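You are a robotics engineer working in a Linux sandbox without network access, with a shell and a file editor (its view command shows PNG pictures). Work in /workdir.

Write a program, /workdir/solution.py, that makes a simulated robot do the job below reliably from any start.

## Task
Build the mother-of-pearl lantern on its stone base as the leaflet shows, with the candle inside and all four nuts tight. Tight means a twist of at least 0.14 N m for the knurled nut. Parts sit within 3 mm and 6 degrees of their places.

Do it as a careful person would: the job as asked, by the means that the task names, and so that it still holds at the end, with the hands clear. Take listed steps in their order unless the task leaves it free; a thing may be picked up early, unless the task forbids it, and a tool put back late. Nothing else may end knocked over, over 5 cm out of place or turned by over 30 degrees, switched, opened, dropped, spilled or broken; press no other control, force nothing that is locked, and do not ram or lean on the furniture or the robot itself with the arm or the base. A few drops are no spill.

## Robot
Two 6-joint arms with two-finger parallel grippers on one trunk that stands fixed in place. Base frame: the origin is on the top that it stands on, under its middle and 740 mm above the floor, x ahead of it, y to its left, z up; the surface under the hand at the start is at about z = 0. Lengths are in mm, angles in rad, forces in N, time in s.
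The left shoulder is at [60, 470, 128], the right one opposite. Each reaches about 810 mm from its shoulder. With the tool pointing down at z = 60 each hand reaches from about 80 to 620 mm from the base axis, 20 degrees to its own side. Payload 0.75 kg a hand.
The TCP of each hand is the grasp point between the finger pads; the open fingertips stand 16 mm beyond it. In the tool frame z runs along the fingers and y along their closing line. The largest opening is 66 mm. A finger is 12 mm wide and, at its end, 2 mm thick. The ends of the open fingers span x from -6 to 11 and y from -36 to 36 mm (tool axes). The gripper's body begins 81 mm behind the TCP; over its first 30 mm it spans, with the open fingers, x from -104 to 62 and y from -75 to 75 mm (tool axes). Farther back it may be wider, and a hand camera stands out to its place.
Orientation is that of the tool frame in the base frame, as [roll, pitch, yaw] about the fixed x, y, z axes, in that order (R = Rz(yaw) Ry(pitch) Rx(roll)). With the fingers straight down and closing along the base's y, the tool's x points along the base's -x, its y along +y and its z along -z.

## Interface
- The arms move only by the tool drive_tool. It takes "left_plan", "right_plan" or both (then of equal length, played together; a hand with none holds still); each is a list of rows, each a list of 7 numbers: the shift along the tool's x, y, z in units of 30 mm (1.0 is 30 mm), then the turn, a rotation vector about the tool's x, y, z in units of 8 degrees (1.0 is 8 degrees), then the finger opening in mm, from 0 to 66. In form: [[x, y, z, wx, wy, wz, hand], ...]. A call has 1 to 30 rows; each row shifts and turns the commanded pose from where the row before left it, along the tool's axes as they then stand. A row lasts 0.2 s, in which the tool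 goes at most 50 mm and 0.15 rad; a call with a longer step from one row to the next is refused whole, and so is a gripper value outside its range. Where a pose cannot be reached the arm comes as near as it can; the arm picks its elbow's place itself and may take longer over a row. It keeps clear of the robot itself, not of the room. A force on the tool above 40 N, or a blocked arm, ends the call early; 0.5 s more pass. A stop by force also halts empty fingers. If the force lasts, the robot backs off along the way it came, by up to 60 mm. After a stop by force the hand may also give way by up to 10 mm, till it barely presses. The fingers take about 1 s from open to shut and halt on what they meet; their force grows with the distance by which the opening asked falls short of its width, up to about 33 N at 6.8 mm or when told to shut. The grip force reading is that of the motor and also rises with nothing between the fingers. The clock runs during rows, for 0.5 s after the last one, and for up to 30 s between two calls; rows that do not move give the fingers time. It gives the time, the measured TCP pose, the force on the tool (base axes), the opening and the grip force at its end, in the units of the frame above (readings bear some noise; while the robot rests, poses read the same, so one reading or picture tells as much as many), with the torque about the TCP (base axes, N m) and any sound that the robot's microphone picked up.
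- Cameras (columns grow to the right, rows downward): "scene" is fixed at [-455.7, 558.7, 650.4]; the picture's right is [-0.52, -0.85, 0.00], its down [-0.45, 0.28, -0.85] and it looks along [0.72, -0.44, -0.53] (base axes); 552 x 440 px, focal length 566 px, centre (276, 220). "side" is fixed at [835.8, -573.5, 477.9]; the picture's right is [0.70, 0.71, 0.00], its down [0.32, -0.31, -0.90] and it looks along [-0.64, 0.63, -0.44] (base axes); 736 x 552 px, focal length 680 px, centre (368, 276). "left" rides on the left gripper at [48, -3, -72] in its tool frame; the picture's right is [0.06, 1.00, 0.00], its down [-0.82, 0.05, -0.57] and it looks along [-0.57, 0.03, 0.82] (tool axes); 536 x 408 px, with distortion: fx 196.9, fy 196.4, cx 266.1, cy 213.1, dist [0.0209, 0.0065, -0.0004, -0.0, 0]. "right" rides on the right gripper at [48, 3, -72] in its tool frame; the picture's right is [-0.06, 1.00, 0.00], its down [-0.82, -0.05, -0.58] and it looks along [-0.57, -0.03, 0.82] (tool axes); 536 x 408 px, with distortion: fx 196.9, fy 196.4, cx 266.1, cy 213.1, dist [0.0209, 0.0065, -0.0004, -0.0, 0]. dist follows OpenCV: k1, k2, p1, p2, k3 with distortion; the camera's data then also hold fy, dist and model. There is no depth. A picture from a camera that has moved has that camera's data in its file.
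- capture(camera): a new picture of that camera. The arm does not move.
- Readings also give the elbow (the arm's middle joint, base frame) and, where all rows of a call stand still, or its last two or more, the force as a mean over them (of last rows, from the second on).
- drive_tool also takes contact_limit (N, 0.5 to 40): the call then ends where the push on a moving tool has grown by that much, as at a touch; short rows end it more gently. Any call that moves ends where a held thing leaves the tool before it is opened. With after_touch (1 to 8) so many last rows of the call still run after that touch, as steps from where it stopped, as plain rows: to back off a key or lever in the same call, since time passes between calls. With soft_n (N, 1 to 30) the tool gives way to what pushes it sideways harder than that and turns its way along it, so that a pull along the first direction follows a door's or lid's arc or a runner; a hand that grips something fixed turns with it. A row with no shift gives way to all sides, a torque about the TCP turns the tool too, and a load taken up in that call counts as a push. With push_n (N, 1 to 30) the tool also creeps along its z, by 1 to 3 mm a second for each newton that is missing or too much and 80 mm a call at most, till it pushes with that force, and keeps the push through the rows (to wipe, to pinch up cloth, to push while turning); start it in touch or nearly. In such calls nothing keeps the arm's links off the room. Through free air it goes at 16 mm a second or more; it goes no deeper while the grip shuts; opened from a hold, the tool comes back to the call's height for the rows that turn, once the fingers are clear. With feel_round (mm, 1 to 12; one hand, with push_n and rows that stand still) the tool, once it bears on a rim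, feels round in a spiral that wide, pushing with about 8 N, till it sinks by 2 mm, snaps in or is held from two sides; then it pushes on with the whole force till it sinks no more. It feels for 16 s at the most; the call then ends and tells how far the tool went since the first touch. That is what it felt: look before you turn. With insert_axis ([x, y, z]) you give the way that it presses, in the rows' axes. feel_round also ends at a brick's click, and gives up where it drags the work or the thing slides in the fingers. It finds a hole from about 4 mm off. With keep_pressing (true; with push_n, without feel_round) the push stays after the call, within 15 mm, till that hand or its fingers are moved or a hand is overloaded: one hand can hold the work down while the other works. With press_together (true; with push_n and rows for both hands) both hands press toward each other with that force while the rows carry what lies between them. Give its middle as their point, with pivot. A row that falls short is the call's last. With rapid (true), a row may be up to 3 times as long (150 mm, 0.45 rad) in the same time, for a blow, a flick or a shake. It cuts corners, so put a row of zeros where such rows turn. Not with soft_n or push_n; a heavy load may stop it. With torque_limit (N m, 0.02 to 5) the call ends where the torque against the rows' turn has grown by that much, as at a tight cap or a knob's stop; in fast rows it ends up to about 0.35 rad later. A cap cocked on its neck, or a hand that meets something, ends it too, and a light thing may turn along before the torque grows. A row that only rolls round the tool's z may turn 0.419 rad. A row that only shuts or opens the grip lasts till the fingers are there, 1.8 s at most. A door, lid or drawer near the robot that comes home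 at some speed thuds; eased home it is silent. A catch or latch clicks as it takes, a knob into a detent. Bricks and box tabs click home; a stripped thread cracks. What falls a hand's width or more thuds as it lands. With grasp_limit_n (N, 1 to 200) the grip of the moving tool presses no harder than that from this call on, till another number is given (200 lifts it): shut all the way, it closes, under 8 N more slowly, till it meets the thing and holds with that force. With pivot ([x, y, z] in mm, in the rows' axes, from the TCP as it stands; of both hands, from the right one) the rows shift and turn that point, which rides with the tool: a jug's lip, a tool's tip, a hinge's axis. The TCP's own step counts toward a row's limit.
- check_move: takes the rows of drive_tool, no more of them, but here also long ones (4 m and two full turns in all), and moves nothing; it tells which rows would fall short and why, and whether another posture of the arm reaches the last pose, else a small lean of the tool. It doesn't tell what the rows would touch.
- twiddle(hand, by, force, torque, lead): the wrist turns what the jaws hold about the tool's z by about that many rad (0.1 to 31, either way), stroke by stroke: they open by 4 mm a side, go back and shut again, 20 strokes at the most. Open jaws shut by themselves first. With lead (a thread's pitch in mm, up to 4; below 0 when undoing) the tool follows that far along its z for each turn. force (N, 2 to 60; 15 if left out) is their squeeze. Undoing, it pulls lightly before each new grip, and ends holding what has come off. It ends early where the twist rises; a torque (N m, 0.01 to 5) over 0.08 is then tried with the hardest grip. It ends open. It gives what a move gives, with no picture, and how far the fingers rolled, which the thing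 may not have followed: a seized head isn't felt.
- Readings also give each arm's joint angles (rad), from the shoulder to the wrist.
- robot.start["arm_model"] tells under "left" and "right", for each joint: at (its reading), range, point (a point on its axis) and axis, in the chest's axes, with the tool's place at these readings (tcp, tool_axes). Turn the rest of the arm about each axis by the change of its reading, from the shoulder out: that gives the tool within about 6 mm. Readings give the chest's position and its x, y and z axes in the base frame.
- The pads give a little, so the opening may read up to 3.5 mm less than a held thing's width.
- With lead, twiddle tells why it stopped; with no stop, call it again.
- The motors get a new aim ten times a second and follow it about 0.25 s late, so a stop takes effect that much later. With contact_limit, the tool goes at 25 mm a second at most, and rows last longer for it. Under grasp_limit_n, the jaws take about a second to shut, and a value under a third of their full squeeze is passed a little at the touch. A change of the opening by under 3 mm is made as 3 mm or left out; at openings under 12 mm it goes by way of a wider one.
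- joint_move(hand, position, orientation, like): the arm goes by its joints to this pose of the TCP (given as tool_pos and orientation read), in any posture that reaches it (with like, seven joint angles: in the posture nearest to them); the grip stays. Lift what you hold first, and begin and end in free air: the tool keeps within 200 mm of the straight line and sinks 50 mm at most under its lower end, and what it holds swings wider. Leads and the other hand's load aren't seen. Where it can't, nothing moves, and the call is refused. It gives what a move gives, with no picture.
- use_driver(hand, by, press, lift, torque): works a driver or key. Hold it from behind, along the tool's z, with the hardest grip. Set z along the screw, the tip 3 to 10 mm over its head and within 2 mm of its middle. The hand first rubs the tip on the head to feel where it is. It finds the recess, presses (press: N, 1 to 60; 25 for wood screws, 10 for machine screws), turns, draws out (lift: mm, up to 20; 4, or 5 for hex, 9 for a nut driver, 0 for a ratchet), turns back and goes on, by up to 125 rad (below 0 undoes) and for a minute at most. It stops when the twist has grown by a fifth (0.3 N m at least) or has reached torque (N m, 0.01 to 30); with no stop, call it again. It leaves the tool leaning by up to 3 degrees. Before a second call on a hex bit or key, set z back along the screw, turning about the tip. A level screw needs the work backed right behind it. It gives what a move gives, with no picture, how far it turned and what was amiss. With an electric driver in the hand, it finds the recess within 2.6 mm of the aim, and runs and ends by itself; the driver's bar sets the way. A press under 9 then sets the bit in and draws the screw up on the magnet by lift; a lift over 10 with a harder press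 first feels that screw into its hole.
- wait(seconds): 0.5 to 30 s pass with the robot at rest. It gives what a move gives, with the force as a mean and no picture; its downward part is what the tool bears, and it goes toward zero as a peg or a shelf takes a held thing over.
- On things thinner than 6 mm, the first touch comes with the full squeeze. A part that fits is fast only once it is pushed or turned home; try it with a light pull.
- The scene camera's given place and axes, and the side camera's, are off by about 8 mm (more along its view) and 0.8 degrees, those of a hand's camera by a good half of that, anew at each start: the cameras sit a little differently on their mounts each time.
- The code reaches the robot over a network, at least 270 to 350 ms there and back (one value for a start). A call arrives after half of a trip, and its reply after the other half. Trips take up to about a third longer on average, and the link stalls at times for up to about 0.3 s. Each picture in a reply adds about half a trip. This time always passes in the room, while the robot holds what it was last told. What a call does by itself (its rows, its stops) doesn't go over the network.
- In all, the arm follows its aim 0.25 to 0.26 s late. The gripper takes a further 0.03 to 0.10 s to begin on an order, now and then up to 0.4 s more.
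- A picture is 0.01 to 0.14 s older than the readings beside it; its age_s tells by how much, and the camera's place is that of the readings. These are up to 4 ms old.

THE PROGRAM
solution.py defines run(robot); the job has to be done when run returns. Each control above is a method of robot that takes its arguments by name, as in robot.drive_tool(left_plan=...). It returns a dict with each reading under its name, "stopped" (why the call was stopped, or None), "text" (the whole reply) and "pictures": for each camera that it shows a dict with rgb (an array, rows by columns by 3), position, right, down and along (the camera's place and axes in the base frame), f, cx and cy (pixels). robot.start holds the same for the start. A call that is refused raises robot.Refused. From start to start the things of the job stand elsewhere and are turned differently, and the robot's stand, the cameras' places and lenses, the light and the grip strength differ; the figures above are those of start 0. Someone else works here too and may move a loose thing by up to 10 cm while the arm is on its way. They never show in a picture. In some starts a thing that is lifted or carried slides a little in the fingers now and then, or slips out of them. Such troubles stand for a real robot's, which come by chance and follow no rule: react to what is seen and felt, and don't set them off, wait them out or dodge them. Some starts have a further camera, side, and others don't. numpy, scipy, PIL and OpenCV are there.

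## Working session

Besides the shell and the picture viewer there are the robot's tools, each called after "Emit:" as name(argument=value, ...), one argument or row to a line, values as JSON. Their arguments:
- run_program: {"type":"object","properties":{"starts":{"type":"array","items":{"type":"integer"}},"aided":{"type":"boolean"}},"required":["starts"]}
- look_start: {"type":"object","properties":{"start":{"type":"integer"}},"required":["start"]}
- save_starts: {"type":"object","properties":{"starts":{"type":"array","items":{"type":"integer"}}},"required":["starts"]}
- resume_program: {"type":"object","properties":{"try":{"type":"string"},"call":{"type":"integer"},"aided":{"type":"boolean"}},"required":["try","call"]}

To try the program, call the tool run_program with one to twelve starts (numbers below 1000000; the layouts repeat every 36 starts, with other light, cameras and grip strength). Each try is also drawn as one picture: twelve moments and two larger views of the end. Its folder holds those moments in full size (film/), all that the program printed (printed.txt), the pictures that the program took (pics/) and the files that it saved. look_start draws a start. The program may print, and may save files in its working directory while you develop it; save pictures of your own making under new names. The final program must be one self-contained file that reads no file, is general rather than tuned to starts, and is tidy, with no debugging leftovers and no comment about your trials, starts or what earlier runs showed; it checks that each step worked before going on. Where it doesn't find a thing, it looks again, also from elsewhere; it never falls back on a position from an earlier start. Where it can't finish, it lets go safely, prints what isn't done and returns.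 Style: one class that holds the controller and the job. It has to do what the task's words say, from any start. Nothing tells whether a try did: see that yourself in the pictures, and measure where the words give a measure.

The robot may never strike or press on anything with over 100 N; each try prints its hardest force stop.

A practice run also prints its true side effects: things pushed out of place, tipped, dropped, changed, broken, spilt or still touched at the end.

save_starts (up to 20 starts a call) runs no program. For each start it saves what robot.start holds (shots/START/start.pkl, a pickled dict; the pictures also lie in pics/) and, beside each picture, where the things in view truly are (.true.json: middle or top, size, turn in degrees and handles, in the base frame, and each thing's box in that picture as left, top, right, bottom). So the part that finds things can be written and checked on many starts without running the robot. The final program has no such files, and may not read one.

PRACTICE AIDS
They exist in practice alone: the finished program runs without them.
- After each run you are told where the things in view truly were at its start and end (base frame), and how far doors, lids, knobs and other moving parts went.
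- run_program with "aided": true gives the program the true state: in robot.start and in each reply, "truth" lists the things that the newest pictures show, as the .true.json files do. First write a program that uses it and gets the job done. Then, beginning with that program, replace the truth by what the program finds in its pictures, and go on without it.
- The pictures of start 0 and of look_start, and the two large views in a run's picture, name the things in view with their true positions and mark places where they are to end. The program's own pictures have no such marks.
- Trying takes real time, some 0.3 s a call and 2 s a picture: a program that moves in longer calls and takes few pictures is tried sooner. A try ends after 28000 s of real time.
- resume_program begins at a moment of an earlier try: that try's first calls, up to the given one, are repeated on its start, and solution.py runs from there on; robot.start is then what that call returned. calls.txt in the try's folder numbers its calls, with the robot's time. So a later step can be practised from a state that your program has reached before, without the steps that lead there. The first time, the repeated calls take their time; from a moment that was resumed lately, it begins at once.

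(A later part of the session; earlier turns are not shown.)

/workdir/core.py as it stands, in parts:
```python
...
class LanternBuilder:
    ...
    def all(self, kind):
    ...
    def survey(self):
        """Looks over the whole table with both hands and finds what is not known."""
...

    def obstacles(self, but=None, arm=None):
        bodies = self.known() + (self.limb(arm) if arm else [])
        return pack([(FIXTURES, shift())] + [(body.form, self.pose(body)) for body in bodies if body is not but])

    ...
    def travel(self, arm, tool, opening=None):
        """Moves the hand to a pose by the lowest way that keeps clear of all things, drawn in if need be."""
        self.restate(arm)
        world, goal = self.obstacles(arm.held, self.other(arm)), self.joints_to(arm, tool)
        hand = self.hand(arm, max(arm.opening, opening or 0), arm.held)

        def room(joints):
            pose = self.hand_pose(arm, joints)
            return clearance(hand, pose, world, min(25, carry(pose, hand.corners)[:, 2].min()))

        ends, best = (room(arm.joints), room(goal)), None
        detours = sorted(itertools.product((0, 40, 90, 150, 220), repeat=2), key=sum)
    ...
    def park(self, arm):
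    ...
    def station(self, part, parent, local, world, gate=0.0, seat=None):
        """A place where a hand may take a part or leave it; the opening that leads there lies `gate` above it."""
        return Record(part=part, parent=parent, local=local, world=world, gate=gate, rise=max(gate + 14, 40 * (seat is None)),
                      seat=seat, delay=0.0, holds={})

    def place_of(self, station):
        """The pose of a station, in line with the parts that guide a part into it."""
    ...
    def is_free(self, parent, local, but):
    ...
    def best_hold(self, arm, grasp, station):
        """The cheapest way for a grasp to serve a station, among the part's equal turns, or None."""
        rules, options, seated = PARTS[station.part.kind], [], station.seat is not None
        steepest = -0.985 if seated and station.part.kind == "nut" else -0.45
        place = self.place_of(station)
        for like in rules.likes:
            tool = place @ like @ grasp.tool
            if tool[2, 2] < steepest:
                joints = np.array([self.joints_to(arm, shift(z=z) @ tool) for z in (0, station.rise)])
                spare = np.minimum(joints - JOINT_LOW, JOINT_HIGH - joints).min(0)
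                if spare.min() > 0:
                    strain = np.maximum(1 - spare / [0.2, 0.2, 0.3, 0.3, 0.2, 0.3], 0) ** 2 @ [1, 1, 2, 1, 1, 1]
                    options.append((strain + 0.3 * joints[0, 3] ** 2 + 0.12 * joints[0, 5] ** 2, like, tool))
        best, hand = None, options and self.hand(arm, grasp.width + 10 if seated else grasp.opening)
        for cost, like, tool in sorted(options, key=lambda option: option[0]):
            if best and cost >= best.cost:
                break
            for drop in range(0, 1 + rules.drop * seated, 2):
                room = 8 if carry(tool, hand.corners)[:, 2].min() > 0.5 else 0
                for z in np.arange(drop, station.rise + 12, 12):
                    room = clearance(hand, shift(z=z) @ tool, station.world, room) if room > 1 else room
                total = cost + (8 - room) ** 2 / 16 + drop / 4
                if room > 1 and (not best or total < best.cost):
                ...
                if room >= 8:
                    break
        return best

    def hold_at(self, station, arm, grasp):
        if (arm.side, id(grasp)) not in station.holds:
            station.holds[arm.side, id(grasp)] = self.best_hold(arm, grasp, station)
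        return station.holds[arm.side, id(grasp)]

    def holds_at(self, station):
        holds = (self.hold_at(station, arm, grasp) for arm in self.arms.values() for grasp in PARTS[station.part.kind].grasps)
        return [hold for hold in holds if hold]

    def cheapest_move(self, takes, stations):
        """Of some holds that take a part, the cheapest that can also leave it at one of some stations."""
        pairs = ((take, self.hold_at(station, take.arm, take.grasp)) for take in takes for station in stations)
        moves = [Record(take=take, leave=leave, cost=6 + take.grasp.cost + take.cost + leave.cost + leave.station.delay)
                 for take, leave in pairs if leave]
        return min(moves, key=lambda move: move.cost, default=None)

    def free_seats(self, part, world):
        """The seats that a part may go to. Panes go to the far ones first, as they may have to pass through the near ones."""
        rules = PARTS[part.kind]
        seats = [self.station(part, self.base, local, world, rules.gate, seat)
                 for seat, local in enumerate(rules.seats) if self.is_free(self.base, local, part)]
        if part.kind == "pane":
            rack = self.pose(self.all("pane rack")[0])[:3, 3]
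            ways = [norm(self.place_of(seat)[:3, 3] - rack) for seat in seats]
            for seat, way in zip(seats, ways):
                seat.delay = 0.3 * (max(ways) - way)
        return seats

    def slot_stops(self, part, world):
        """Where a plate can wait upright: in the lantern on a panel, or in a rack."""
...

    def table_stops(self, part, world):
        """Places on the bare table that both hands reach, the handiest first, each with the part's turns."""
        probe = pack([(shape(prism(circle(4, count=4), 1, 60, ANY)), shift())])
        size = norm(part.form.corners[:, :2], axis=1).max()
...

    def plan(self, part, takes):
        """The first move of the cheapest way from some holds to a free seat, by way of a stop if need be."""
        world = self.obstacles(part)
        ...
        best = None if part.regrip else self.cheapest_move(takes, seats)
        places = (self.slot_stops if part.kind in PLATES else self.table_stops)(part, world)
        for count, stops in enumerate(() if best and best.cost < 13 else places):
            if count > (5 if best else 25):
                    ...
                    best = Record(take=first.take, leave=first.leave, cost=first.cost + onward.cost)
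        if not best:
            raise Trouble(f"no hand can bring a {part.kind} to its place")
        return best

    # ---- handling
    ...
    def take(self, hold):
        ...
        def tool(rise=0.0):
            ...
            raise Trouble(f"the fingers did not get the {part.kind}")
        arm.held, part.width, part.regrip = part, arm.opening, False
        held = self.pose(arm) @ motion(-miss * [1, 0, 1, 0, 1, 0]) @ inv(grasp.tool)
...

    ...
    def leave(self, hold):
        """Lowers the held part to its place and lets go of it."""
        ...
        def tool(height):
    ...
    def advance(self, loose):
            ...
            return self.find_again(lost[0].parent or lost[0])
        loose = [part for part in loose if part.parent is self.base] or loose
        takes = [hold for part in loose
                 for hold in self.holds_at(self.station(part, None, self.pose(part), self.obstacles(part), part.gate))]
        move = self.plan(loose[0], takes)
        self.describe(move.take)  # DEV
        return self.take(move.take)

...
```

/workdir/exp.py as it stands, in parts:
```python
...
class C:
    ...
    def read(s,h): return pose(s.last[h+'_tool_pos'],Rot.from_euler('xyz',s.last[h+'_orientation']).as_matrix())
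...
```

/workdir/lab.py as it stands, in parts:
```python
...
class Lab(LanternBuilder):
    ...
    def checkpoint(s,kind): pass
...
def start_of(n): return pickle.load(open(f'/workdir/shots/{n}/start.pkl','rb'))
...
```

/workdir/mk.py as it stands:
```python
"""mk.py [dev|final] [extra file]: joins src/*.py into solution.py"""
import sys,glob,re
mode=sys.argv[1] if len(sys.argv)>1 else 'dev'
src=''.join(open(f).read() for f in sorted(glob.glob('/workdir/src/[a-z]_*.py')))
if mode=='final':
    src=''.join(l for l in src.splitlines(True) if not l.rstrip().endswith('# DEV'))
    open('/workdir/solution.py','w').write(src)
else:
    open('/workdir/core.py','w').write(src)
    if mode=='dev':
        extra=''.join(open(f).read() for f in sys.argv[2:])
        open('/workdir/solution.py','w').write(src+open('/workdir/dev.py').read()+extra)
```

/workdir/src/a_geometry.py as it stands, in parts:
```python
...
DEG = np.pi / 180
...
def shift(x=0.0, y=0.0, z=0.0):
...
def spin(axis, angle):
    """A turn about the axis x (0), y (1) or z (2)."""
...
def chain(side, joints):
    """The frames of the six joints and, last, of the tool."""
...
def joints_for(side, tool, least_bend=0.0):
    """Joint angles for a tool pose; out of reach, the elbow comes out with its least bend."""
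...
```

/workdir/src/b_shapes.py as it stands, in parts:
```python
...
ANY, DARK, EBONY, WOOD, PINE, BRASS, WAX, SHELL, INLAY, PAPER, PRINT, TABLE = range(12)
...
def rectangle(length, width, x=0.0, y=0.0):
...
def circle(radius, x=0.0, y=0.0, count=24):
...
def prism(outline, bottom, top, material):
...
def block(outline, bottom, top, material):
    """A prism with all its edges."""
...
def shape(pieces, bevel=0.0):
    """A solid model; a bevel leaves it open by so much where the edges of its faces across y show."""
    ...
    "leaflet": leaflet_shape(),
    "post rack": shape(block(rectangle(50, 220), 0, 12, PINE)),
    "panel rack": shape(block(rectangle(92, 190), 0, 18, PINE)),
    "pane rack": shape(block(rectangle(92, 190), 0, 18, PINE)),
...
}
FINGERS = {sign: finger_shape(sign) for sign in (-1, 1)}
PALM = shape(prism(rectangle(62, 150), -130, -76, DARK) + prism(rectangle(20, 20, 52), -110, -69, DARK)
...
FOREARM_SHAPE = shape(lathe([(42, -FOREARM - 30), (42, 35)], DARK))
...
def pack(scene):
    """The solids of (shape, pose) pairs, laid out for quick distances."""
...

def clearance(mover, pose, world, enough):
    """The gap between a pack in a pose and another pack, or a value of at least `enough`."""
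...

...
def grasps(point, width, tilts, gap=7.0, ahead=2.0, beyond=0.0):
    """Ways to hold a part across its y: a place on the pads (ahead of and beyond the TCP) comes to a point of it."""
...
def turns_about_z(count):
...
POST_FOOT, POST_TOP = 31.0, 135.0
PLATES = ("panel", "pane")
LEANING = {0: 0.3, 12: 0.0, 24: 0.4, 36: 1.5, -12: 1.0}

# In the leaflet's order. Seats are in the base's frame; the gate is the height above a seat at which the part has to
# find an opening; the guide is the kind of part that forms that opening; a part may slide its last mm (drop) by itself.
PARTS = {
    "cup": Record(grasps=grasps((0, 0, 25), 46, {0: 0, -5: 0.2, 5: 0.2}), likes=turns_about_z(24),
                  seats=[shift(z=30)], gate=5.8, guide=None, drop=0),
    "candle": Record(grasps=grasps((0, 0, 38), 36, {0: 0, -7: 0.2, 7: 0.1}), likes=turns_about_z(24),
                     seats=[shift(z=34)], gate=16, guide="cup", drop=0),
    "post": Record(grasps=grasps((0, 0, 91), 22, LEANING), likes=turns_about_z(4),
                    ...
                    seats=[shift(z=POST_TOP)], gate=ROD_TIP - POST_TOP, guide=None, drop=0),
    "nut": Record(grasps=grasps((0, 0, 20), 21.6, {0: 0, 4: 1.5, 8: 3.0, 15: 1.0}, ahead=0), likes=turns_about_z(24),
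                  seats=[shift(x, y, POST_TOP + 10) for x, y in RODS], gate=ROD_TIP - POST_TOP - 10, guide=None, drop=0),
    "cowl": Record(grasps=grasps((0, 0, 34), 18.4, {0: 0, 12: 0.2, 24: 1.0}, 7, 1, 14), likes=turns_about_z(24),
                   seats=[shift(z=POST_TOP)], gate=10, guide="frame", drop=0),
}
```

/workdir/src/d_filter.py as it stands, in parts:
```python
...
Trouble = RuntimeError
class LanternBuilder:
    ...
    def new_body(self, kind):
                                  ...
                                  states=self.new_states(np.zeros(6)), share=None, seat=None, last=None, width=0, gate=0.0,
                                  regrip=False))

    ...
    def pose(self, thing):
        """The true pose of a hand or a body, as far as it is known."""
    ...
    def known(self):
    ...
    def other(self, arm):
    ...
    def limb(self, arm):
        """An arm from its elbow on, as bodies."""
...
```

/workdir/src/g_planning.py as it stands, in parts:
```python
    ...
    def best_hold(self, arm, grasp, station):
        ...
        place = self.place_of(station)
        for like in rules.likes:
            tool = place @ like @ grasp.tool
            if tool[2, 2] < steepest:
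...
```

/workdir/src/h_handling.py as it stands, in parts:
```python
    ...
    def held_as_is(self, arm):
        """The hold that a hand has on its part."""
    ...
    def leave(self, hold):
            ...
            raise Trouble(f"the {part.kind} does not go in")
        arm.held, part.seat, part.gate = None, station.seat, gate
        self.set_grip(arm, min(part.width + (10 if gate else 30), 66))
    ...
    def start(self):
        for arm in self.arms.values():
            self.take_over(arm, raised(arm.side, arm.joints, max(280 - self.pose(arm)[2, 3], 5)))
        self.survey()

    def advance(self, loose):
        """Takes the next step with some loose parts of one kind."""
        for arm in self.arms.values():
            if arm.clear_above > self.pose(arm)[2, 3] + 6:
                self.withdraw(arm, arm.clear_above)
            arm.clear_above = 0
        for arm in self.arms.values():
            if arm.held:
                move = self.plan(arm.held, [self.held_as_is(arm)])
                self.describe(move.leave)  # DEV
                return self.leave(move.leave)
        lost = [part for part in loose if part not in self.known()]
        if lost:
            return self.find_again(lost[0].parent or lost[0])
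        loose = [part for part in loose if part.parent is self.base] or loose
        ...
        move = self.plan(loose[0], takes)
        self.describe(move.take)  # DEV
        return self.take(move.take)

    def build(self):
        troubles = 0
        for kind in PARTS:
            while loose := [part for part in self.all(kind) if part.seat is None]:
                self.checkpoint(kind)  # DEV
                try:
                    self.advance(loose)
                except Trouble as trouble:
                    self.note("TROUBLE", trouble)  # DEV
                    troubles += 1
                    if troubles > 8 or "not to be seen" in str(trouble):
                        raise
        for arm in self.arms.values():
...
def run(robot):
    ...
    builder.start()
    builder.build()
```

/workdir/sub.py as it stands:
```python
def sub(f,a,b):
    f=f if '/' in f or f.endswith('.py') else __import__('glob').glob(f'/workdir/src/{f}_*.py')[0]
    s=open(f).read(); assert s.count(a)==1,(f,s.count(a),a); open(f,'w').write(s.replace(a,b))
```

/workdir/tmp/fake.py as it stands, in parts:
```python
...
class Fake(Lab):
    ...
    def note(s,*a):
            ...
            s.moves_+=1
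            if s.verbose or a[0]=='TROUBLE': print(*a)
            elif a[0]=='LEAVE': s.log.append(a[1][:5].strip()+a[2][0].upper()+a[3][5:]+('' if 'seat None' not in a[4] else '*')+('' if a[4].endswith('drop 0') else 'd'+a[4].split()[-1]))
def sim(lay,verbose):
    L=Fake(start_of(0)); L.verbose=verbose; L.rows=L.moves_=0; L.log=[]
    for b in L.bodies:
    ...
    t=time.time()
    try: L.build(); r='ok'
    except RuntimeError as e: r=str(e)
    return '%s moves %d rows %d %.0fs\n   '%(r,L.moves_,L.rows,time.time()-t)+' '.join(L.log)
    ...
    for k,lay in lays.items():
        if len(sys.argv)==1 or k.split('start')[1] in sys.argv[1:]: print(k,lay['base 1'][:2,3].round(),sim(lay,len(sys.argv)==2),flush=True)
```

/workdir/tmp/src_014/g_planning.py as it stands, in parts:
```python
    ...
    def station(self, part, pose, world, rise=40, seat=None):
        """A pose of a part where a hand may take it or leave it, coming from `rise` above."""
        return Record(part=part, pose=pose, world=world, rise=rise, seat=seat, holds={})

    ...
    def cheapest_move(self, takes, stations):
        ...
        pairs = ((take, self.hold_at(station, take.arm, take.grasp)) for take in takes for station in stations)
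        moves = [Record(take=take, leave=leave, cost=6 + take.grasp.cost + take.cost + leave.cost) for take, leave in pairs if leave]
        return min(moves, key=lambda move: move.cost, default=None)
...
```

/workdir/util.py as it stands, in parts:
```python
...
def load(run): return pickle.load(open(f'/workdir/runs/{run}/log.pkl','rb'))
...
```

```bash
cd /workdir; python - <<'E'
from sub import sub
sub('g','''        """The seats that a part may go to. Panes go to the far ones first, as they may have to pass through the near ones."""
        rules = PARTS[part.kind]
        seats = [self.station(part, self.base, local, world, rules.gate, seat)
                 for seat, local in enumerate(rules.seats) if self.is_free(self.base, local, part)]
        if part.kind == "pane":
            rack = self.pose(self.all("pane rack")[0])[:3, 3]
            ways = [norm(self.place_of(seat)[:3, 3] - rack) for seat in seats]
            for seat, way in zip(seats, ways):
                seat.delay = 0.3 * (max(ways) - way)
        return seats
''','''        rules = PARTS[part.kind]
        return [self.station(part, self.base, local, world, rules.gate, seat)
                for seat, local in enumerate(rules.seats) if self.is_free(self.base, local, part)]
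''')
sub('g','seat=seat, delay=0.0, holds={})','seat=seat, holds={})')
sub('g',' + leave.cost + leave.station.delay)\n                 for take, leave in pairs if leave]',' + leave.cost) for take, leave in pairs if leave]')
sub('h','''        loose = [part for part in loose if part.parent is self.base] or loose
        takes = [hold for part in loose
                 for hold in self.holds_at(self.station(part, None, self.pose(part), self.obstacles(part), part.gate))]
        move = self.plan(loose[0], takes)
''','''        loose = [part for part in loose if part.parent is self.base] or loose
        try:
            move = self.plan(loose[0], self.takes_of(loose))
        except Trouble:
            move = self.plan(loose[0], self.takes_of([pane for pane in self.all("pane") if pane.seat is not None and pane.handled < 3]))
''')
sub('g','''    def cheapest_move(''','''    def takes_of(self, parts):
        return [hold for part in parts
                for hold in self.holds_at(self.station(part, None, self.pose(part), self.obstacles(part), part.gate))]

    def cheapest_move(''')
sub('h','''self.takes_of([pane for pane in self.all("pane") if pane.seat is not None and pane.handled < 3]))''','''self.takes_of([part for part in self.all(loose[0].kind)
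                                                      if part.kind == "pane" and part.seat is not None and part.handled < 2]))''')
sub('h','arm.held, part.width, part.regrip = part, arm.opening, False','arm.held, part.width, part.regrip, part.seat = part, arm.opening, False, None\n        part.handled += 1')
sub('d','regrip=False))','regrip=False, handled=0))')
sub('tmp/fake.py',"if s.verbose or a[0]=='TROUBLE': print(*a)\n","if a[0]=='TROUBLE': pickle.dump({k:v for k,v in s.__dict__.items() if k!='robot'},open('/workdir/tmp/stuck%s.pkl'%s.key,'wb')); raise SystemError(a[1])\n            if s.verbose: print(*a)\n")
sub('tmp/fake.py',"except RuntimeError as e","except (RuntimeError,SystemError) as e")
sub('tmp/fake.py',"def sim(lay,verbose):\n    L=Fake(start_of(0));","def sim(lay,verbose,key):\n    L=Fake(start_of(0)); L.key=key;")
sub('tmp/fake.py',"sim(lay,len(sys.argv)==2)","sim(lay,len(sys.argv)==2,k.split('start')[1])")
E
python mk.py core; (timeout 550 python tmp/fake.py 1 18 23 > tmp/f1.txt 2>&1 &) ; timeout 550 python tmp/fake.py 3 5 9 > tmp/f2.txt 2>&1; sleep 8; cat tmp/f1.txt tmp/f2.txt | cut -c1-300
cat > tmp/why.py <<'E'
import sys; sys.path[:0]=['/workdir']
from lab import *
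def stuck(k):
    L=Lab.__new__(Lab); L.__dict__.update(pickle.load(open(f'/workdir/tmp/stuck{k}.pkl','rb'))); L.robot=Record(n0=0,calls=[]); return L
tl=lambda h:'%s%.0f/%.1f'%(h.arm.side[0],np.degrees(np.arctan2(h.grasp.tool[0,2],-h.grasp.tool[2,2])),h.cost)
if __name__=='__main__':
  for k in sys.argv[1:]:
    L=stuck(k); kind=next(kd for kd in PARTS if any(p.seat is None for p in L.all(kd)))
    print('layout',k,kind,[a.side for a in L.arms.values() if a.held])
    for p in L.all(kind):
        if p.seat is None:
            print(' ',p.name,L.pose(p)[:3,3].round(),[tl(h) for h in L.takes_of([p])]); part=p
    w=L.obstacles(part)
    for s in L.free_seats(part,w): print('  seat',s.seat,L.place_of(s)[:3,3].round(),[tl(h) for h in L.holds_at(s)])
    for i,ss in zip(range(5),(L.slot_stops if kind in PLATES else L.table_stops)(part,w)):
        for s in ss[:1]: print('  stop',L.place_of(s)[:3,3].round(),[tl(h) for h in L.holds_at(s)])
E
python tmp/why.py 1 23 3 5 9
```

```text
009_start1 [330. -99.] no hand can bring a nut to its place moves 41 rows 2549 23s
   cup 1L0* cup 1R0 candlR0 postR12 postR24 postR36 postL36 panelL24d14 panelR24d14 panelL36d18 panelL24* panelR-6d6 paneR12 paneR12 paneR12 paneR24 frameR0 nut 4R0 nut 3R0 nut 2R0
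009_start18 [331.  98.] no hand can bring a pane to its place moves 33 rows 2282 16s
   cup 1L0 candlL0 postL12 postL12 postL12 postL12 panelL-6d4 panelL-6d4 panelL-6d6 panelL-6d6 paneR24 paneL36 paneR36 paneL12 paneL12 paneL12
009_start23 [330.   1.] no hand can bring a nut to its place moves 41 rows 2451 19s
   cup 1L0 candlL0 postL12 postL12 postL24 postL12* postR24 panelL-6d6 panelL0d10 panelL12d10 panelL24d14 paneR12 paneR12 paneR24 paneR36 frameR0 nut 2R0 nut 4R0 nut 3R0* nut 3L-0
009_start3 [ 334. -100.] no hand can bring a panel to its place moves 25 rows 1537 15s
   cup 1L0* cup 1R0 candlL0* candlR0 postR24 postR36 postL36 postL12* postR12 panelL24d14 panelL36d18 panelL36d18
009_start5 [329.  -2.] no hand can bring a nut to its place moves 37 rows 2330 14s
   cup 1L0 candlL0 postL12 postR24 postL12 postR36 panelL-6d6 panelL0d10 panelL12d10 panelL24d14 paneR12 paneR12 paneR24 paneR36 frameR0 nut 3R0 nut 2R0 nut 4R8
009_start9 [325. -48.] no hand can bring a nut to its place moves 43 rows 2799 22s
   cup 1L-5* cup 1R0 candlL7 postR12 postR24 postL24 postL12* postR12 panelL-6d6 panelL12d10 panelL24d14 panelL12* panelR-6d6 paneR12 paneR12 paneR12 paneR36 frameR0 nut 3R-0 nut 1R0 nut 2R-0
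layout 1 nut []
  nut 1 [218. -67.   0.] []
  seat 2 [374. -55. 145.] ['r0/1.0', 'r4/1.3', 'r8/1.5']
  stop [120. -40.   0.] ['l0/0.0', 'l4/0.0', 'l8/0.0', 'l15/0.0', 'r0/0.0', 'r4/0.0', 'r8/0.0', 'r15/0.0']
  stop [120.  40.   0.] ['l0/0.0', 'l4/0.0', 'l8/0.0', 'l15/0.0', 'r0/0.0', 'r4/0.0', 'r8/0.0', 'r15/0.0']
  stop [140.   0.   0.] ['l0/0.0', 'l4/0.0', 'l8/0.0', 'l15/0.0', 'r0/0.0', 'r4/0.0', 'r8/0.0', 'r15/0.0']
  stop [160. -40.   0.] ['l0/0.0', 'l4/0.0', 'l8/0.0', 'l15/0.0', 'r0/0.0', 'r4/0.0', 'r8/0.0', 'r15/0.0']
  stop [160.  40.   0.] ['l0/0.0', 'l4/0.0', 'l8/0.0', 'l15/0.0', 'r0/0.0', 'r4/0.0', 'r8/0.0', 'r15/0.0']
layout 23 nut []
  nut 1 [457. -22.   0.] []
  seat 2 [374.  45. 145.] ['l0/1.0', 'l4/1.3', 'l8/1.5']
  stop [120. -40.   0.] ['l0/0.0', 'l4/0.0', 'l8/0.0', 'l15/0.0', 'r0/0.0', 'r4/0.0', 'r8/0.0', 'r15/0.0']
  stop [120.   0.   0.] ['l0/0.0', 'l4/0.0', 'l8/0.0', 'l15/0.0', 'r0/0.0', 'r4/0.0', 'r8/0.0', 'r15/0.0']
  stop [160. -60.   0.] ['l0/0.0', 'l4/0.0', 'l8/0.0', 'l15/0.0', 'r0/0.0', 'r4/0.0', 'r8/0.0', 'r15/0.0']
  stop [120.  40.   0.] ['l0/0.0', 'l4/0.0', 'l8/0.0', 'l15/0.0', 'r0/0.0', 'r4/0.0', 'r8/0.0', 'r15/0.0']
  stop [100. -80.   0.] ['l0/0.0', 'l4/0.0', 'l8/0.0', 'l15/0.0', 'r0/0.0', 'r4/0.0', 'r8/0.0', 'r15/0.0']
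layout 3 panel []
  panel 1 [390.  28.   5.] []
  seat 2 [ 334. -144.   36.] ['r0/4.0', 'r-6/3.6', 'r12/4.8', 'r24/6.8', 'r36/7.8']
  stop [ 290. -100.   76.] ['l24/0.6', 'l36/1.2', 'l48/1.4', 'r0/0.0', 'r-6/0.0', 'r12/0.1', 'r24/0.3', 'r36/1.4', 'r48/1.9']
  stop [333. -56.  76.] ['l36/1.8', 'l48/1.7', 'r0/0.1', 'r-6/0.1', 'r12/0.2', 'r24/0.4', 'r36/1.5', 'r48/1.8']
  stop [ 378. -100.   76.] ['l36/2.1', 'l48/1.4', 'r0/0.1', 'r-6/0.1', 'r12/0.1', 'r24/0.3', 'r36/1.4', 'r48/1.8']
  stop [390.  28.   5.] []
layout 5 nut []
  nut 1 [459.  27.   0.] []
  seat 2 [373.  42. 145.] ['l0/1.1', 'l4/1.3', 'l8/1.5']
  stop [120. -40.   0.] ['l0/0.0', 'l4/0.0', 'l8/0.0', 'l15/0.0', 'r0/0.0', 'r4/0.0', 'r8/0.0', 'r15/0.0']
  stop [140.   0.   0.] ['l0/0.0', 'l4/0.0', 'l8/0.0', 'l15/0.0', 'r0/0.0', 'r4/0.0', 'r8/0.0', 'r15/0.0']
  stop [160. -40.   0.] ['l0/0.0', 'l4/0.0', 'l8/0.0', 'l15/0.0', 'r0/0.0', 'r4/0.0', 'r8/0.0', 'r15/0.0']
  stop [160.  40.   0.] ['l0/0.0', 'l4/0.0', 'l8/0.0', 'l15/0.0', 'r0/0.0', 'r4/0.0', 'r8/0.0', 'r15/0.0']
  stop [180.   0.   0.] ['l0/0.0', 'l4/0.0', 'l8/0.0', 'l15/0.0', 'r0/0.0', 'r4/0.0', 'r8/0.0', 'r15/0.0']
layout 9 nut []
  nut 4 [226.   8.   0.] []
  seat 2 [369.  -4. 145.] ['l8/2.2', 'r8/1.6']
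  stop [120. -40.   0.] ['l0/0.0', 'l4/0.0', 'l8/0.0', 'l15/0.0', 'r0/0.0', 'r4/0.0', 'r8/0.0', 'r15/0.0']
  stop [140.   0.   0.] ['l0/0.0', 'l4/0.0', 'l8/0.0', 'l15/0.0', 'r0/0.0', 'r4/0.0', 'r8/0.0', 'r15/0.0']
  stop [160. -40.   0.] ['l0/0.0', 'l4/0.0', 'l8/0.0', 'l15/0.0', 'r0/0.0', 'r4/0.0', 'r8/0.0', 'r15/0.0']
  stop [180.   0.   0.] ['l0/0.0', 'l4/0.0', 'l8/0.0', 'l15/0.0', 'r0/0.0', 'r4/0.0', 'r8/0.0', 'r15/0.0']
  stop [100. -80.   0.] ['l0/0.0', 'l4/0.0', 'l8/0.0', 'l15/0.0', 'r0/0.0', 'r4/0.0', 'r8/0.0', 'r15/0.0']
```

```bash
cd /workdir; cat ov.py | head -30; ls runs/014_start2/pics | tail -40 | tr '\n' ' '; python - <<'E'
import cv2,numpy as np
a=cv2.imread('runs/014_start2/pics/207_right.png'); b=cv2.imread('start0/pics/000_side.png')
import glob
fs=sorted(glob.glob('runs/014_start2/pics/*_right.png'))[-8:]
print(fs)
ims=[cv2.resize(cv2.imread(f),None,fx=1.3,fy=1.3,interpolation=cv2.INTER_CUBIC) for f in (fs[1],fs[-2])]
cv2.imwrite('tmp/a.jpg',np.hstack(ims))
E
```

```text
"""ov.py run n1 n2 ... [crop=x0,y0,x1,y1] [cols=3] [scale=..]: montage of overlays (or raw pictures with raw=1)"""
import sys,glob; sys.path.insert(0,'/workdir')
from util import *
run=sys.argv[1]; ns=[a for a in sys.argv[2:] if '=' not in a]; o=dict(a.split('=') for a in sys.argv[2:] if '=' in a)
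x0,y0,x1,y1=map(int,o.get('crop','0,0,536,408').split(','))
ims=[]
for n in ns:
    if o.get('raw'): im=cv2.resize(cv2.imread(calls(run)[1][int(n)-1][2]['pictures'].popitem()[1]['file']),None,fx=2,fy=2,interpolation=cv2.INTER_CUBIC)
    else: im=cv2.imread(f'/workdir/runs/{run}/o{int(n):04d}.jpg')
    ims.append(im[2*y0:2*y1,2*x0:2*x1])
cols=int(o.get('cols',min(3,len(ims)))); sc=float(o.get('scale',min(1.5,1500/cols/ims[0].shape[1])))
montage(ims,cols,'/workdir/tmp/a.jpg',ns,sc)
282_left.json 282_left.png 283_right.json 283_right.png 285_left.json 285_left.png 286_right.json 286_right.png 289_left.json 289_left.png 290_right.json 290_right.png 293_left.json 293_left.png 294_right.json 294_right.png 299_left.json 299_left.png 301_left.json 301_left.png 303_left.json 303_left.png 306_left.json 306_left.png 311_left.json 311_left.png 312_right.json 312_right.png 314_left.json 314_left.png 315_right.json 315_right.png 317_left.json 317_left.png 318_right.json 318_right.png 321_left.json 321_left.png 322_right.json 322_right.png ['runs/014_start2/pics/283_right.png', 'runs/014_start2/pics/286_right.png', 'runs/014_start2/pics/290_right.png', 'runs/014_start2/pics/294_right.png', 'runs/014_start2/pics/312_right.png', 'runs/014_start2/pics/315_right.png', 'runs/014_start2/pics/318_right.png', 'runs/014_start2/pics/322_right.png'][ WARN:0@0.007] global loadsave.cpp:275 findDecoder imread_('runs/014_start2/pics/207_right.png'): can't open/read file: check file path/integrity
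```

View /workdir/tmp/a.jpg

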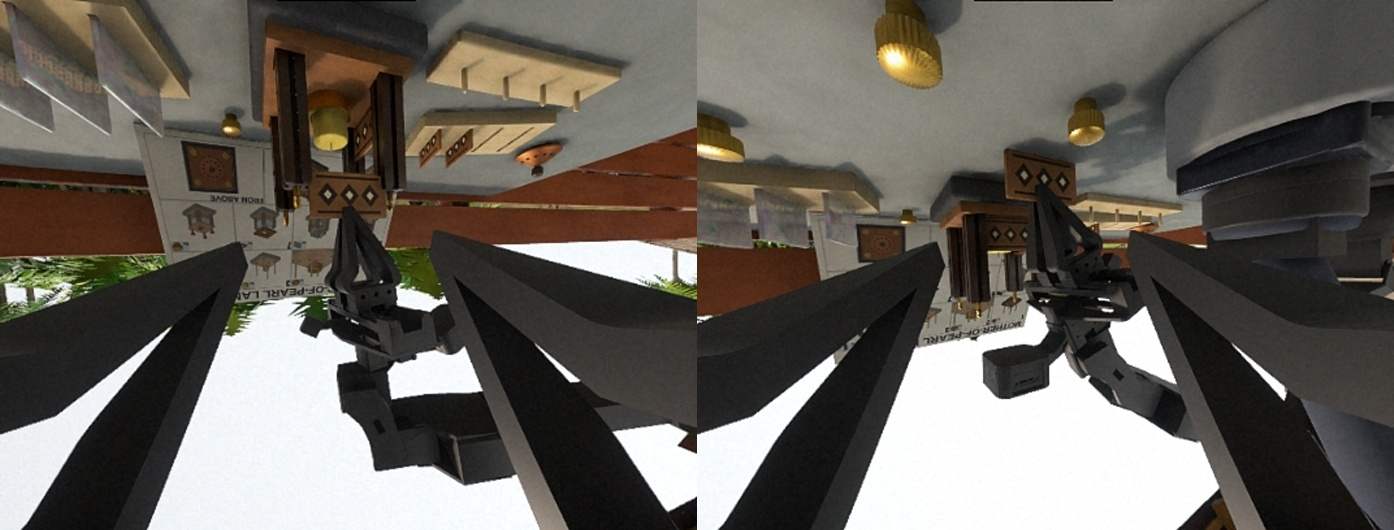

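```bash
cd /workdir; python - <<'E'
from sub import sub
sub('b','''    "post rack": shape(block(rectangle(50, 220), 0, 12, PINE)),''','''    "post rack": shape(block(rectangle(50, 220), 0, 12, PINE)
                       + [peg for y in (-81, -27, 27, 81) for peg in prism(circle(3, 0, y, 4), 12, 38, PINE)]),''')
sub('b','''LEANING = {0: 0.3, 12: 0.0, 24: 0.4, 36: 1.5, -12: 1.0}
''','''LEANING = {0: 0.3, 12: 0.0, 24: 0.4, 36: 1.5, -12: 1.0}
AWKWARD = {-24: 3.0, -12: 2.0, 0: 2.0, 12: 2.0, 24: 2.0, 36: 2.5, 48: 3.0}
''')
sub('b','''    "cowl": Record(grasps=grasps((0, 0, 34), 18.4, {0: 0, 12: 0.2, 24: 1.0}, 7, 1, 14), likes=turns_about_z(24),
                   seats=[shift(z=POST_TOP)], gate=10, guide="frame", drop=0),
}
''','''    "cowl": Record(grasps=grasps((0, 0, 34), 18.4, {0: 0, 12: 0.2, 24: 1.0}, 7, 1, 14), likes=turns_about_z(24),
                   seats=[shift(z=POST_TOP)], gate=10, guide="frame", drop=0),
}

# Further grasps, for a part that stands where the usual ones do not get at it.
SPARE_GRASPS = {
    "cup": grasps((0, 0, 13), 46, AWKWARD, beyond=10),
    "candle": grasps((0, 0, 28), 36, AWKWARD, beyond=10),
    "post": grasps((0, 0, 98), 22, AWKWARD),
    "panel": [grasp for x in (-18, 0, 18) for grasp in grasps((x, 0, 32), 4, AWKWARD, 8, beyond=12)],
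    "pane": [grasp for x in (-18, 0, 18) for grasp in grasps((x, 0, 48), 4, AWKWARD, 8, beyond=12)],
    "frame": grasps((0, 42.6, 3.5), 35, AWKWARD, 7, 3, 15),
    "nut": grasps((0, 0, 11), 21.6, AWKWARD | {60: 4.0}, beyond=10),
    "cowl": grasps((0, 0, 36), 18.4, AWKWARD, 7, 1, 14),
}
''')
sub('g','''            if best and cost >= best.cost:
                break
''','''            if best and cost >= best.cost:
                break
            forearm = chain(arm.side, joints_for(arm.side, tool))[3]
            if tool[2, 2] > -0.9 and clearance(FOREARM_PACK, forearm, station.world, 15) < 15:
                continue
''')
sub('b','''def clearance(mover''','''FOREARM_PACK = pack([(FOREARM_SHAPE, shift())])


def clearance(mover''')
sub('g','''    def takes_of(self, parts):
        return [hold for part in parts
                for hold in self.holds_at(self.station(part, None, self.pose(part), self.obstacles(part), part.gate))]
''','''    def takes_of(self, parts, awkward=False):
        """The holds that take any of some parts; awkward ones use spare grasps or tip a plate in its slot."""
        takes = []
        for part in parts:
            world, tippable = self.obstacles(part), awkward and part.kind in PLATES and part.parent is not self.base
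            for angle in (0, -4 * DEG, 4 * DEG) if tippable else (0,):
                lean = shift(z=12) @ spin(0, angle) @ shift(z=-12)
                for hold in self.holds_at(self.station(part, None, self.pose(part) @ lean, world, part.gate), awkward):
                    hold.like, hold.cost = lean @ hold.like, hold.cost + 20 * abs(angle)
                    takes.append(hold)
        return takes
''')
sub('g','''    def holds_at(self, station):
        holds = (self.hold_at(station, arm, grasp) for arm in self.arms.values() for grasp in PARTS[station.part.kind].grasps)
''','''    def holds_at(self, station, awkward=False):
        choice = PARTS[station.part.kind].grasps + SPARE_GRASPS[station.part.kind] * awkward
        holds = (self.hold_at(station, arm, grasp) for arm in self.arms.values() for grasp in choice)
''')
sub('g','''        if not best:
            raise Trouble(f"no hand can bring a {part.kind} to its place")
        return best
''','''        return best

    def next_take(self, loose):
        """The move that brings one of some loose parts on. A seated pane may move on to a seat that no loose one gets to."""
        loose = [part for part in loose if part.parent is self.base] or loose
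        stranded = [part for part in loose if not self.takes_of([part])]
        movable = [pane for pane in self.all("pane") if pane.kind == loose[0].kind and pane.seat is not None and pane.handled < 2]
        for parts, awkward in ((stranded, True), (loose, False), (loose, True), (movable, False)):
            move = parts and self.plan(loose[0] if parts is movable else parts[0], self.takes_of(parts, awkward))
            if move:
                return move
        return None
''')
sub('h','''                move = self.plan(arm.held, [self.held_as_is(arm)])
''','''                move = self.plan(arm.held, [self.held_as_is(arm)])
                if not move:
                    raise Trouble(f"the {arm.held.kind} cannot be set down as it is held")
''')
s=open('src/h_handling.py').read()
a=s.index('        loose = [part for part in loose if part.parent is self.base] or loose'); b=s.index('        self.describe(move.take)')
s=s[:a]+'''        move = self.next_take(loose)
        if not move:
            raise Trouble(f"no hand can bring a {loose[0].kind} to its place")
'''+s[b:]
open('src/h_handling.py','w').write(s)
sub('b','{0: 0, 4: 1.5, 8: 3.0, 15: 1.0}','{0: 0, 4: 1.5, 8: 3.0}')
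E
python mk.py core; (timeout 550 python tmp/fake.py 1 18 23 > tmp/f1.txt 2>&1 &) ; timeout 550 python tmp/fake.py 3 5 9 > tmp/f2.txt 2>&1; sleep 15; cat tmp/f1.txt tmp/f2.txt | cut -c1-300
```

```text
009_start1 [330. -99.] ok moves 48 rows 2939 35s
   cup 1L0* cup 1R0 candlR0 postR12 postR24 postR36 postL36 panelL24d14 panelR24d14 panelL36d18 panelL24* panelR-6d6 paneR12 paneR12 paneR12 paneR24 frameR0 nut 1R-12* nut 4R0 nut 1R0 nut 3R0 nut 2R0 cowlL-0* cowlR0
009_start18 [331.  98.] no hand can bring a nut to its place moves 41 rows 2531 25s
   cup 1L0 candlL0 postL12 postL12 postL12 postL12 panelL-6d4 panelL-6d4 panelL-6d6 panelL-6d6 paneL24 paneL36 paneR36 paneR12* paneL36 frameR24 nut 2L8 nut 1R8 nut 3R0* nut 3L0
009_start23 [330.   1.] no hand can bring a nut to its place moves 41 rows 2454 23s
   cup 1L0 candlL0 postL12 postL12 postL24 postL12* postR24 panelL-6d6 panelL0d10 panelL12d10 panelL24d14 paneR12 paneR12 paneR24 paneR36 frameR0 nut 2R0 nut 4R0 nut 3R0* nut 3L-0
009_start3 [ 334. -100.] ok moves 50 rows 3022 31s
   cup 1L0* cup 1R0 candlL0* candlR0 postR24 postR36 postL36 postL12* postR12 panelR24d14 panelR36d18 panelL36d18 panelL24* panelR-6d6 paneR12 paneR12 paneR12 paneR12 frameR0 nut 1R0 nut 4R0 nut 3R0 nut 2R0 cowlL0* cowlR0
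009_start5 [329.  -2.] no hand can bring a nut to its place moves 39 rows 2389 19s
   cup 1L0 candlL0 postL12 postR24 postL12 postL12* postR12 panelL-6d6 panelL0d10 panelL12d10 panelL24d14 paneR12 paneR12 paneR24 paneR36 frameR0 nut 3R0 nut 2R0 nut 4R8
009_start9 [325. -48.] ok moves 48 rows 3154 33s
   cup 1L-5* cup 1R0 candlL7 postR12 postR24 postL24 postL12* postR12 panelL-6d6 panelL12d10 panelL24d14 panelL12* panelR-6d6 paneR12 paneR12 paneR12 paneR36 frameR0 nut 4L-24* nut 4R0 nut 3R-0 nut 1R0 nut 2R8 cowlL24
```

```bash
cd /workdir; python - <<'E'
from sub import sub
s=open('src/g_planning.py').read()
a=s.index('    def takes_of('); b=s.index('    def cheapest_move(')
s=s[:a]+'''    def takes_of(self, parts, awkward=False):
        """The holds that take any of some parts; awkward ones use spare grasps, and may tip the part as they close."""
        takes = []
        for part in parts:
            world = self.obstacles(part)
            for tip in (0, -1, 1) if awkward else (0,):
                station = self.station(part, None, self.pose(part), world, part.gate)
                station.lean = shift(z=12) @ spin(0, tip * (4 if part.parent else 9) * DEG) @ shift(z=-12)
                for hold in self.holds_at(station, awkward):
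                    hold.cost += 1.5 * abs(tip)
                    takes.append(hold)
        return takes

'''+s[b:]
open('src/g_planning.py','w').write(s)
sub('g','seat=seat, holds={})','seat=seat, lean=shift(), holds={})')
sub('g','''        for like in rules.likes:
''','''        for like in np.array(rules.likes) @ station.lean:
''')
sub('tmp/why.py',"L.takes_of([p])]); part=p","L.takes_of([p],True)]); part=p\n            keep=[(b,b.local) for b in L.bodies if b.seat is not None and b.kind!='cup']\n            for b,l in keep: b.local=None\n            print('   bare:',[tl(h) for h in L.takes_of([p],True)])\n            for b,l in keep: b.local=l")
E
python mk.py core; time python tmp/why.py 18 23 5 | grep -v stop
```

```text
layout 18 nut []
  nut 4 [445.  83.   0.] []
   bare: ['l0/0.0', 'l4/0.0', 'l8/0.1', 'l-24/1.3', 'l-12/0.4', 'l0/0.0', 'l12/0.1', 'l24/1.2', 'r48/3.3', 'l0/1.5', 'l-12/2.6', 'l0/1.5', 'l12/1.5', 'l0/1.5', 'l-24/4.0', 'l-12/2.1', 'l0/1.5', 'l12/2.0']
  seat 1 [375.  54. 145.] ['l0/1.0', 'l4/1.3', 'l8/1.5']
layout 23 nut []
  nut 1 [457. -22.   0.] ['r-12/6.6', 'r-12/4.8', 'r0/3.8']
   bare: ['l-24/0.9', 'l24/0.4', 'l36/1.6', 'r4/1.3', 'r8/0.0', 'r-24/1.0', 'r-12/0.6', 'r12/0.0', 'r24/0.5', 'r36/0.7', 'l-12/3.5', 'l12/1.8', 'r0/1.9', 'r-24/2.2', 'r-12/2.5', 'r0/2.0', 'r12/1.6', 'l-24/2.9', 'l-12/2.3', 'l12/2.9', 'r0/1.7', 'r-24/2.4', 'r-12/1.9', 'r0/1.7', 'r12/1.5']
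  seat 2 [374.  45. 145.] ['l0/1.0', 'l4/1.3', 'l8/1.5']
layout 5 nut []
  nut 1 [459.  27.   0.] ['l0/3.9', 'l0/2.9', 'l0/7.2', 'l0/6.3']
   bare: ['l4/0.7', 'l8/0.0', 'l-24/0.7', 'l-12/0.6', 'l12/0.0', 'l24/0.2', 'l36/3.1', 'l48/3.7', 'r-24/0.7', 'r24/0.1', 'l0/1.7', 'l-24/1.9', 'l-12/1.9', 'l0/1.8', 'l12/1.5', 'r-24/2.5', 'r-12/3.5', 'r12/4.2', 'l0/1.9', 'l-24/2.5', 'l-12/3.1', 'l0/1.9', 'l12/1.5', 'r-24/3.0', 'r-12/4.0', 'r12/2.5']
  seat 2 [373.  42. 145.] ['l0/1.1', 'l4/1.3', 'l8/1.5']
real	0m7.787s
user	0m7.293s
sys	0m0.409s
```

```bash
cd /workdir; python - <<'E'
from sub import sub
sub('b','''FINGERS = {''','''FINISHED = shape(prism(rectangle(122, 122), 0, 165, ANY))
FINGERS = {''')
sub('f','''    def obstacles(self, but=None, arm=None):
        bodies = self.known() + (self.limb(arm) if arm else [])
''','''    def obstacles(self, but=None, extra=()):
        bodies = self.known() + list(extra)
''')
sub('f','self.obstacles(arm.held, self.other(arm))','self.obstacles(arm.held, self.limb(self.other(arm)))')
sub('g','''    def table_stops(self, part, world):
        """Places on the bare table that both hands reach, the handiest first, each with the part's turns."""
''','''    def crowded(self, part):
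        """The obstacles as they will be once the lantern stands."""
        return self.obstacles(part, [Record(kind="lantern", form=FINISHED, parent=self.base, local=shift())])

    def table_stops(self, part):
        """Places on the bare table that both hands reach, the handiest first, each with the part's turns."""
        world = self.crowded(part)
''')
sub('g','''        places = (self.slot_stops if part.kind in PLATES else self.table_stops)(part, world)
''','''        places = self.slot_stops(part, world) if part.kind in PLATES else self.table_stops(part)
''')
sub('h','arm.held, part.width, part.regrip, part.seat = part, arm.opening, False, None','arm.held, part.width, part.seat = part, arm.opening, None')
sub('h','arm.held, part.seat, part.gate = None, station.seat, gate','arm.held, part.seat, part.gate, part.regrip = None, station.seat, gate, False')
sub('h','''        self.survey()

''','''        self.survey()

    def make_room(self):
        """Marks the small parts that have to be moved aside before the lantern bars the way to them."""
        for part in self.all("nut") + self.all("cowl"):
            if part.local is not None:
                holds = self.holds_at(self.station(part, None, part.local, self.crowded(part)))
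                part.regrip = all(hold.cost > 1.5 for hold in holds)

    def pending(self):
        """The parts that the next step is about."""
        steps = [[part] for part in self.bodies if part.regrip]
        steps += [[part for part in self.all(kind) if part.seat is None] for kind in PARTS]
        return next((parts for parts in steps if parts), [])

''')
s=open('src/h_handling.py').read()
a=s.index('    def build('); b=s.index('        for arm in self.arms.values():\n            self.park(arm)')
s=s[:a]+'''    def build(self):
        troubles = 0
        while loose := self.pending():
            self.checkpoint(loose)  # DEV
            try:
                self.advance(loose)
            except Trouble as trouble:
                self.note("TROUBLE", trouble)  # DEV
                troubles += 1
                if troubles > 8 or "not to be seen" in str(trouble):
                    raise
'''+s[b:].replace('    builder.build()','    builder.make_room()\n    builder.build()')
open('src/h_handling.py','w').write(s)
sub('tmp/fake.py','try: L.build();','try: L.make_room(); L.build();')
sub('tmp/why.py',"(L.slot_stops if kind in PLATES else L.table_stops)(part,w)","L.slot_stops(part,w) if kind in PLATES else L.table_stops(part)")
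E
python mk.py core; (timeout 550 python tmp/fake.py 1 10 12 15 18 2 > tmp/f1.txt 2>&1 &) ; timeout 550 python tmp/fake.py 23 29 3 5 7 9 > tmp/f2.txt 2>&1; sleep 25; cat tmp/f1.txt tmp/f2.txt | cut -c1-300
```

```text
009_start1 [330. -99.] ok moves 50 rows 3034 38s
   nut 1L0* nut 2R0* cup 1L0* cup 1R0 candlR0 postR12 postR24 postR36 postL36 panelL24d14 panelR24d14 panelL36d18 panelL24* panelR-6d6 paneR12 paneR12 paneR12 paneR24 frameR0 nut 4R0 nut 1R-0 nut 2R0 nut 3R0 cowlL-0* cowlR0
009_start10 [326.   0.] ok moves 44 rows 2682 25s
   cup 1L0 candlL0 postL12 postL12 postL24 postL12* postR12 panelL-6d6 panelL0d10 panelL12d10 panelL24d14 paneR12 paneR12 paneR12 paneR36 frameR0 nut 1R0 nut 4R0 nut 3L0 nut 2R-0* nut 2L0 cowlL12
009_start12 [326. 101.] ok moves 46 rows 2858 38s
   cup 1L0 candlL0 postL12 postL12 postL12 postL12 panelL-6d4 panelL-6d4 panelL-6d6 panelL-6d6 paneR24 paneL12 paneR36 paneR12* paneL36 frameR24 nut 3L0 nut 1L0 nut 2R0* nut 2L0 nut 4R0* nut 4L0 cowlL0
009_start15 [333.   1.] ok moves 42 rows 2596 25s
   cup 1L0 candlL0 postL12 postL24 postL24 postR24 panelL-6d6 panelL0d10 panelL12d10 panelL24d14 paneR12 paneR12 paneR24 paneR36 frameR-0 nut 1R0 nut 3L0 nut 2R0 nut 4R0* nut 4L0 cowlL12
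009_start18 [331.  98.] ok moves 48 rows 2916 31s
   nut 4L0* cup 1L0 candlL0 postL12 postL12 postL12 postL12 panelL-6d4 panelL-6d4 panelL-6d6 panelL-6d6 paneL24 paneL36 paneR36 paneR12* paneL36 frameR24 nut 4L0 nut 2L8 nut 1R0* nut 1L0 nut 3R0* nut 3L0 cowlL0
009_start2 [282. -51.] ok moves 44 rows 2769 24s
   cup 1L0 candlL0 postR12 postR24 postL24 postL12* postR12 panelL-6d6 panelL-6d4 panelL24d14 panelL0* panelR-6d6 paneR12 paneR12 paneR12 paneR12 frameR0 nut 2R0 nut 3R-0 nut 1L0 nut 4R0 cowlL12
009_start23 [330.   1.] ok moves 46 rows 2758 31s
   nut 1R4* nut 3R0* cup 1L0 candlL0 postL12 postL12 postL24 postL12* postR24 panelL-6d6 panelL0d10 panelL12d10 panelL24d14 paneR12 paneR12 paneR24 paneR36 frameR0 nut 2R0 nut 3L0 nut 1L-0 nut 4R0 cowlL12
009_start29 [334.  -2.] ok moves 44 rows 2728 26s
   cup 1L0 candlL0 postL12 postL24 postL24 postL12* postR24 panelL-6d6 panelL0d10 panelL12d10 panelL36d18 paneR12 paneR12 paneR24 paneR36 frameR0 nut 3R0 nut 2R0 nut 1L0 nut 4R0* nut 4L0 cowlL12
009_start3 [ 334. -100.] ok moves 50 rows 3022 34s
   cup 1L0* cup 1R0 candlL0* candlR0 postR24 postR36 postL36 postL12* postR12 panelR24d14 panelR36d18 panelL36d18 panelL24* panelR-6d6 paneR12 paneR12 paneR12 paneR12 frameR0 nut 1R0 nut 4R0 nut 3R0 nut 2R0 cowlL0* cowlR0
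009_start5 [329.  -2.] ok moves 46 rows 2813 28s
   nut 1L4* cup 1L0 candlL0 postL12 postR24 postL12 postL12* postR12 panelL-6d6 panelL0d10 panelL12d10 panelL24d14 paneR12 paneR12 paneR24 paneR36 frameR0 nut 1L0 nut 3R0 nut 2R0 nut 4R0* nut 4L0 cowlL12
009_start7 [ 331. -101.] ok moves 48 rows 2969 33s
   cup 1L0* cup 1R0 candlL-7* candlR0 postR12 postR12 postR12 postR36 panelL24d14 panelL36d18 panelL36d18 panelL24* panelR-6d6 paneR12 paneR12 paneR12 paneR12 frameR-0 nut 2R0 nut 3R0 nut 4R0 nut 1R0 cowlL0* cowlR0
009_start9 [325. -48.] ok moves 48 rows 3155 32s
   nut 4L0* cup 1L-5* cup 1R0 candlL7 postR12 postR24 postL24 postL12* postR12 panelL-6d6 panelL12d10 panelL24d14 panelL12* panelR-6d6 paneR12 paneR12 paneR12 paneR36 frameR0 nut 4R0 nut 3R-0 nut 1R0 nut 2R8 cowlL24
```

```bash
cd /workdir; python mk.py dev
```

```text
(no output)
```

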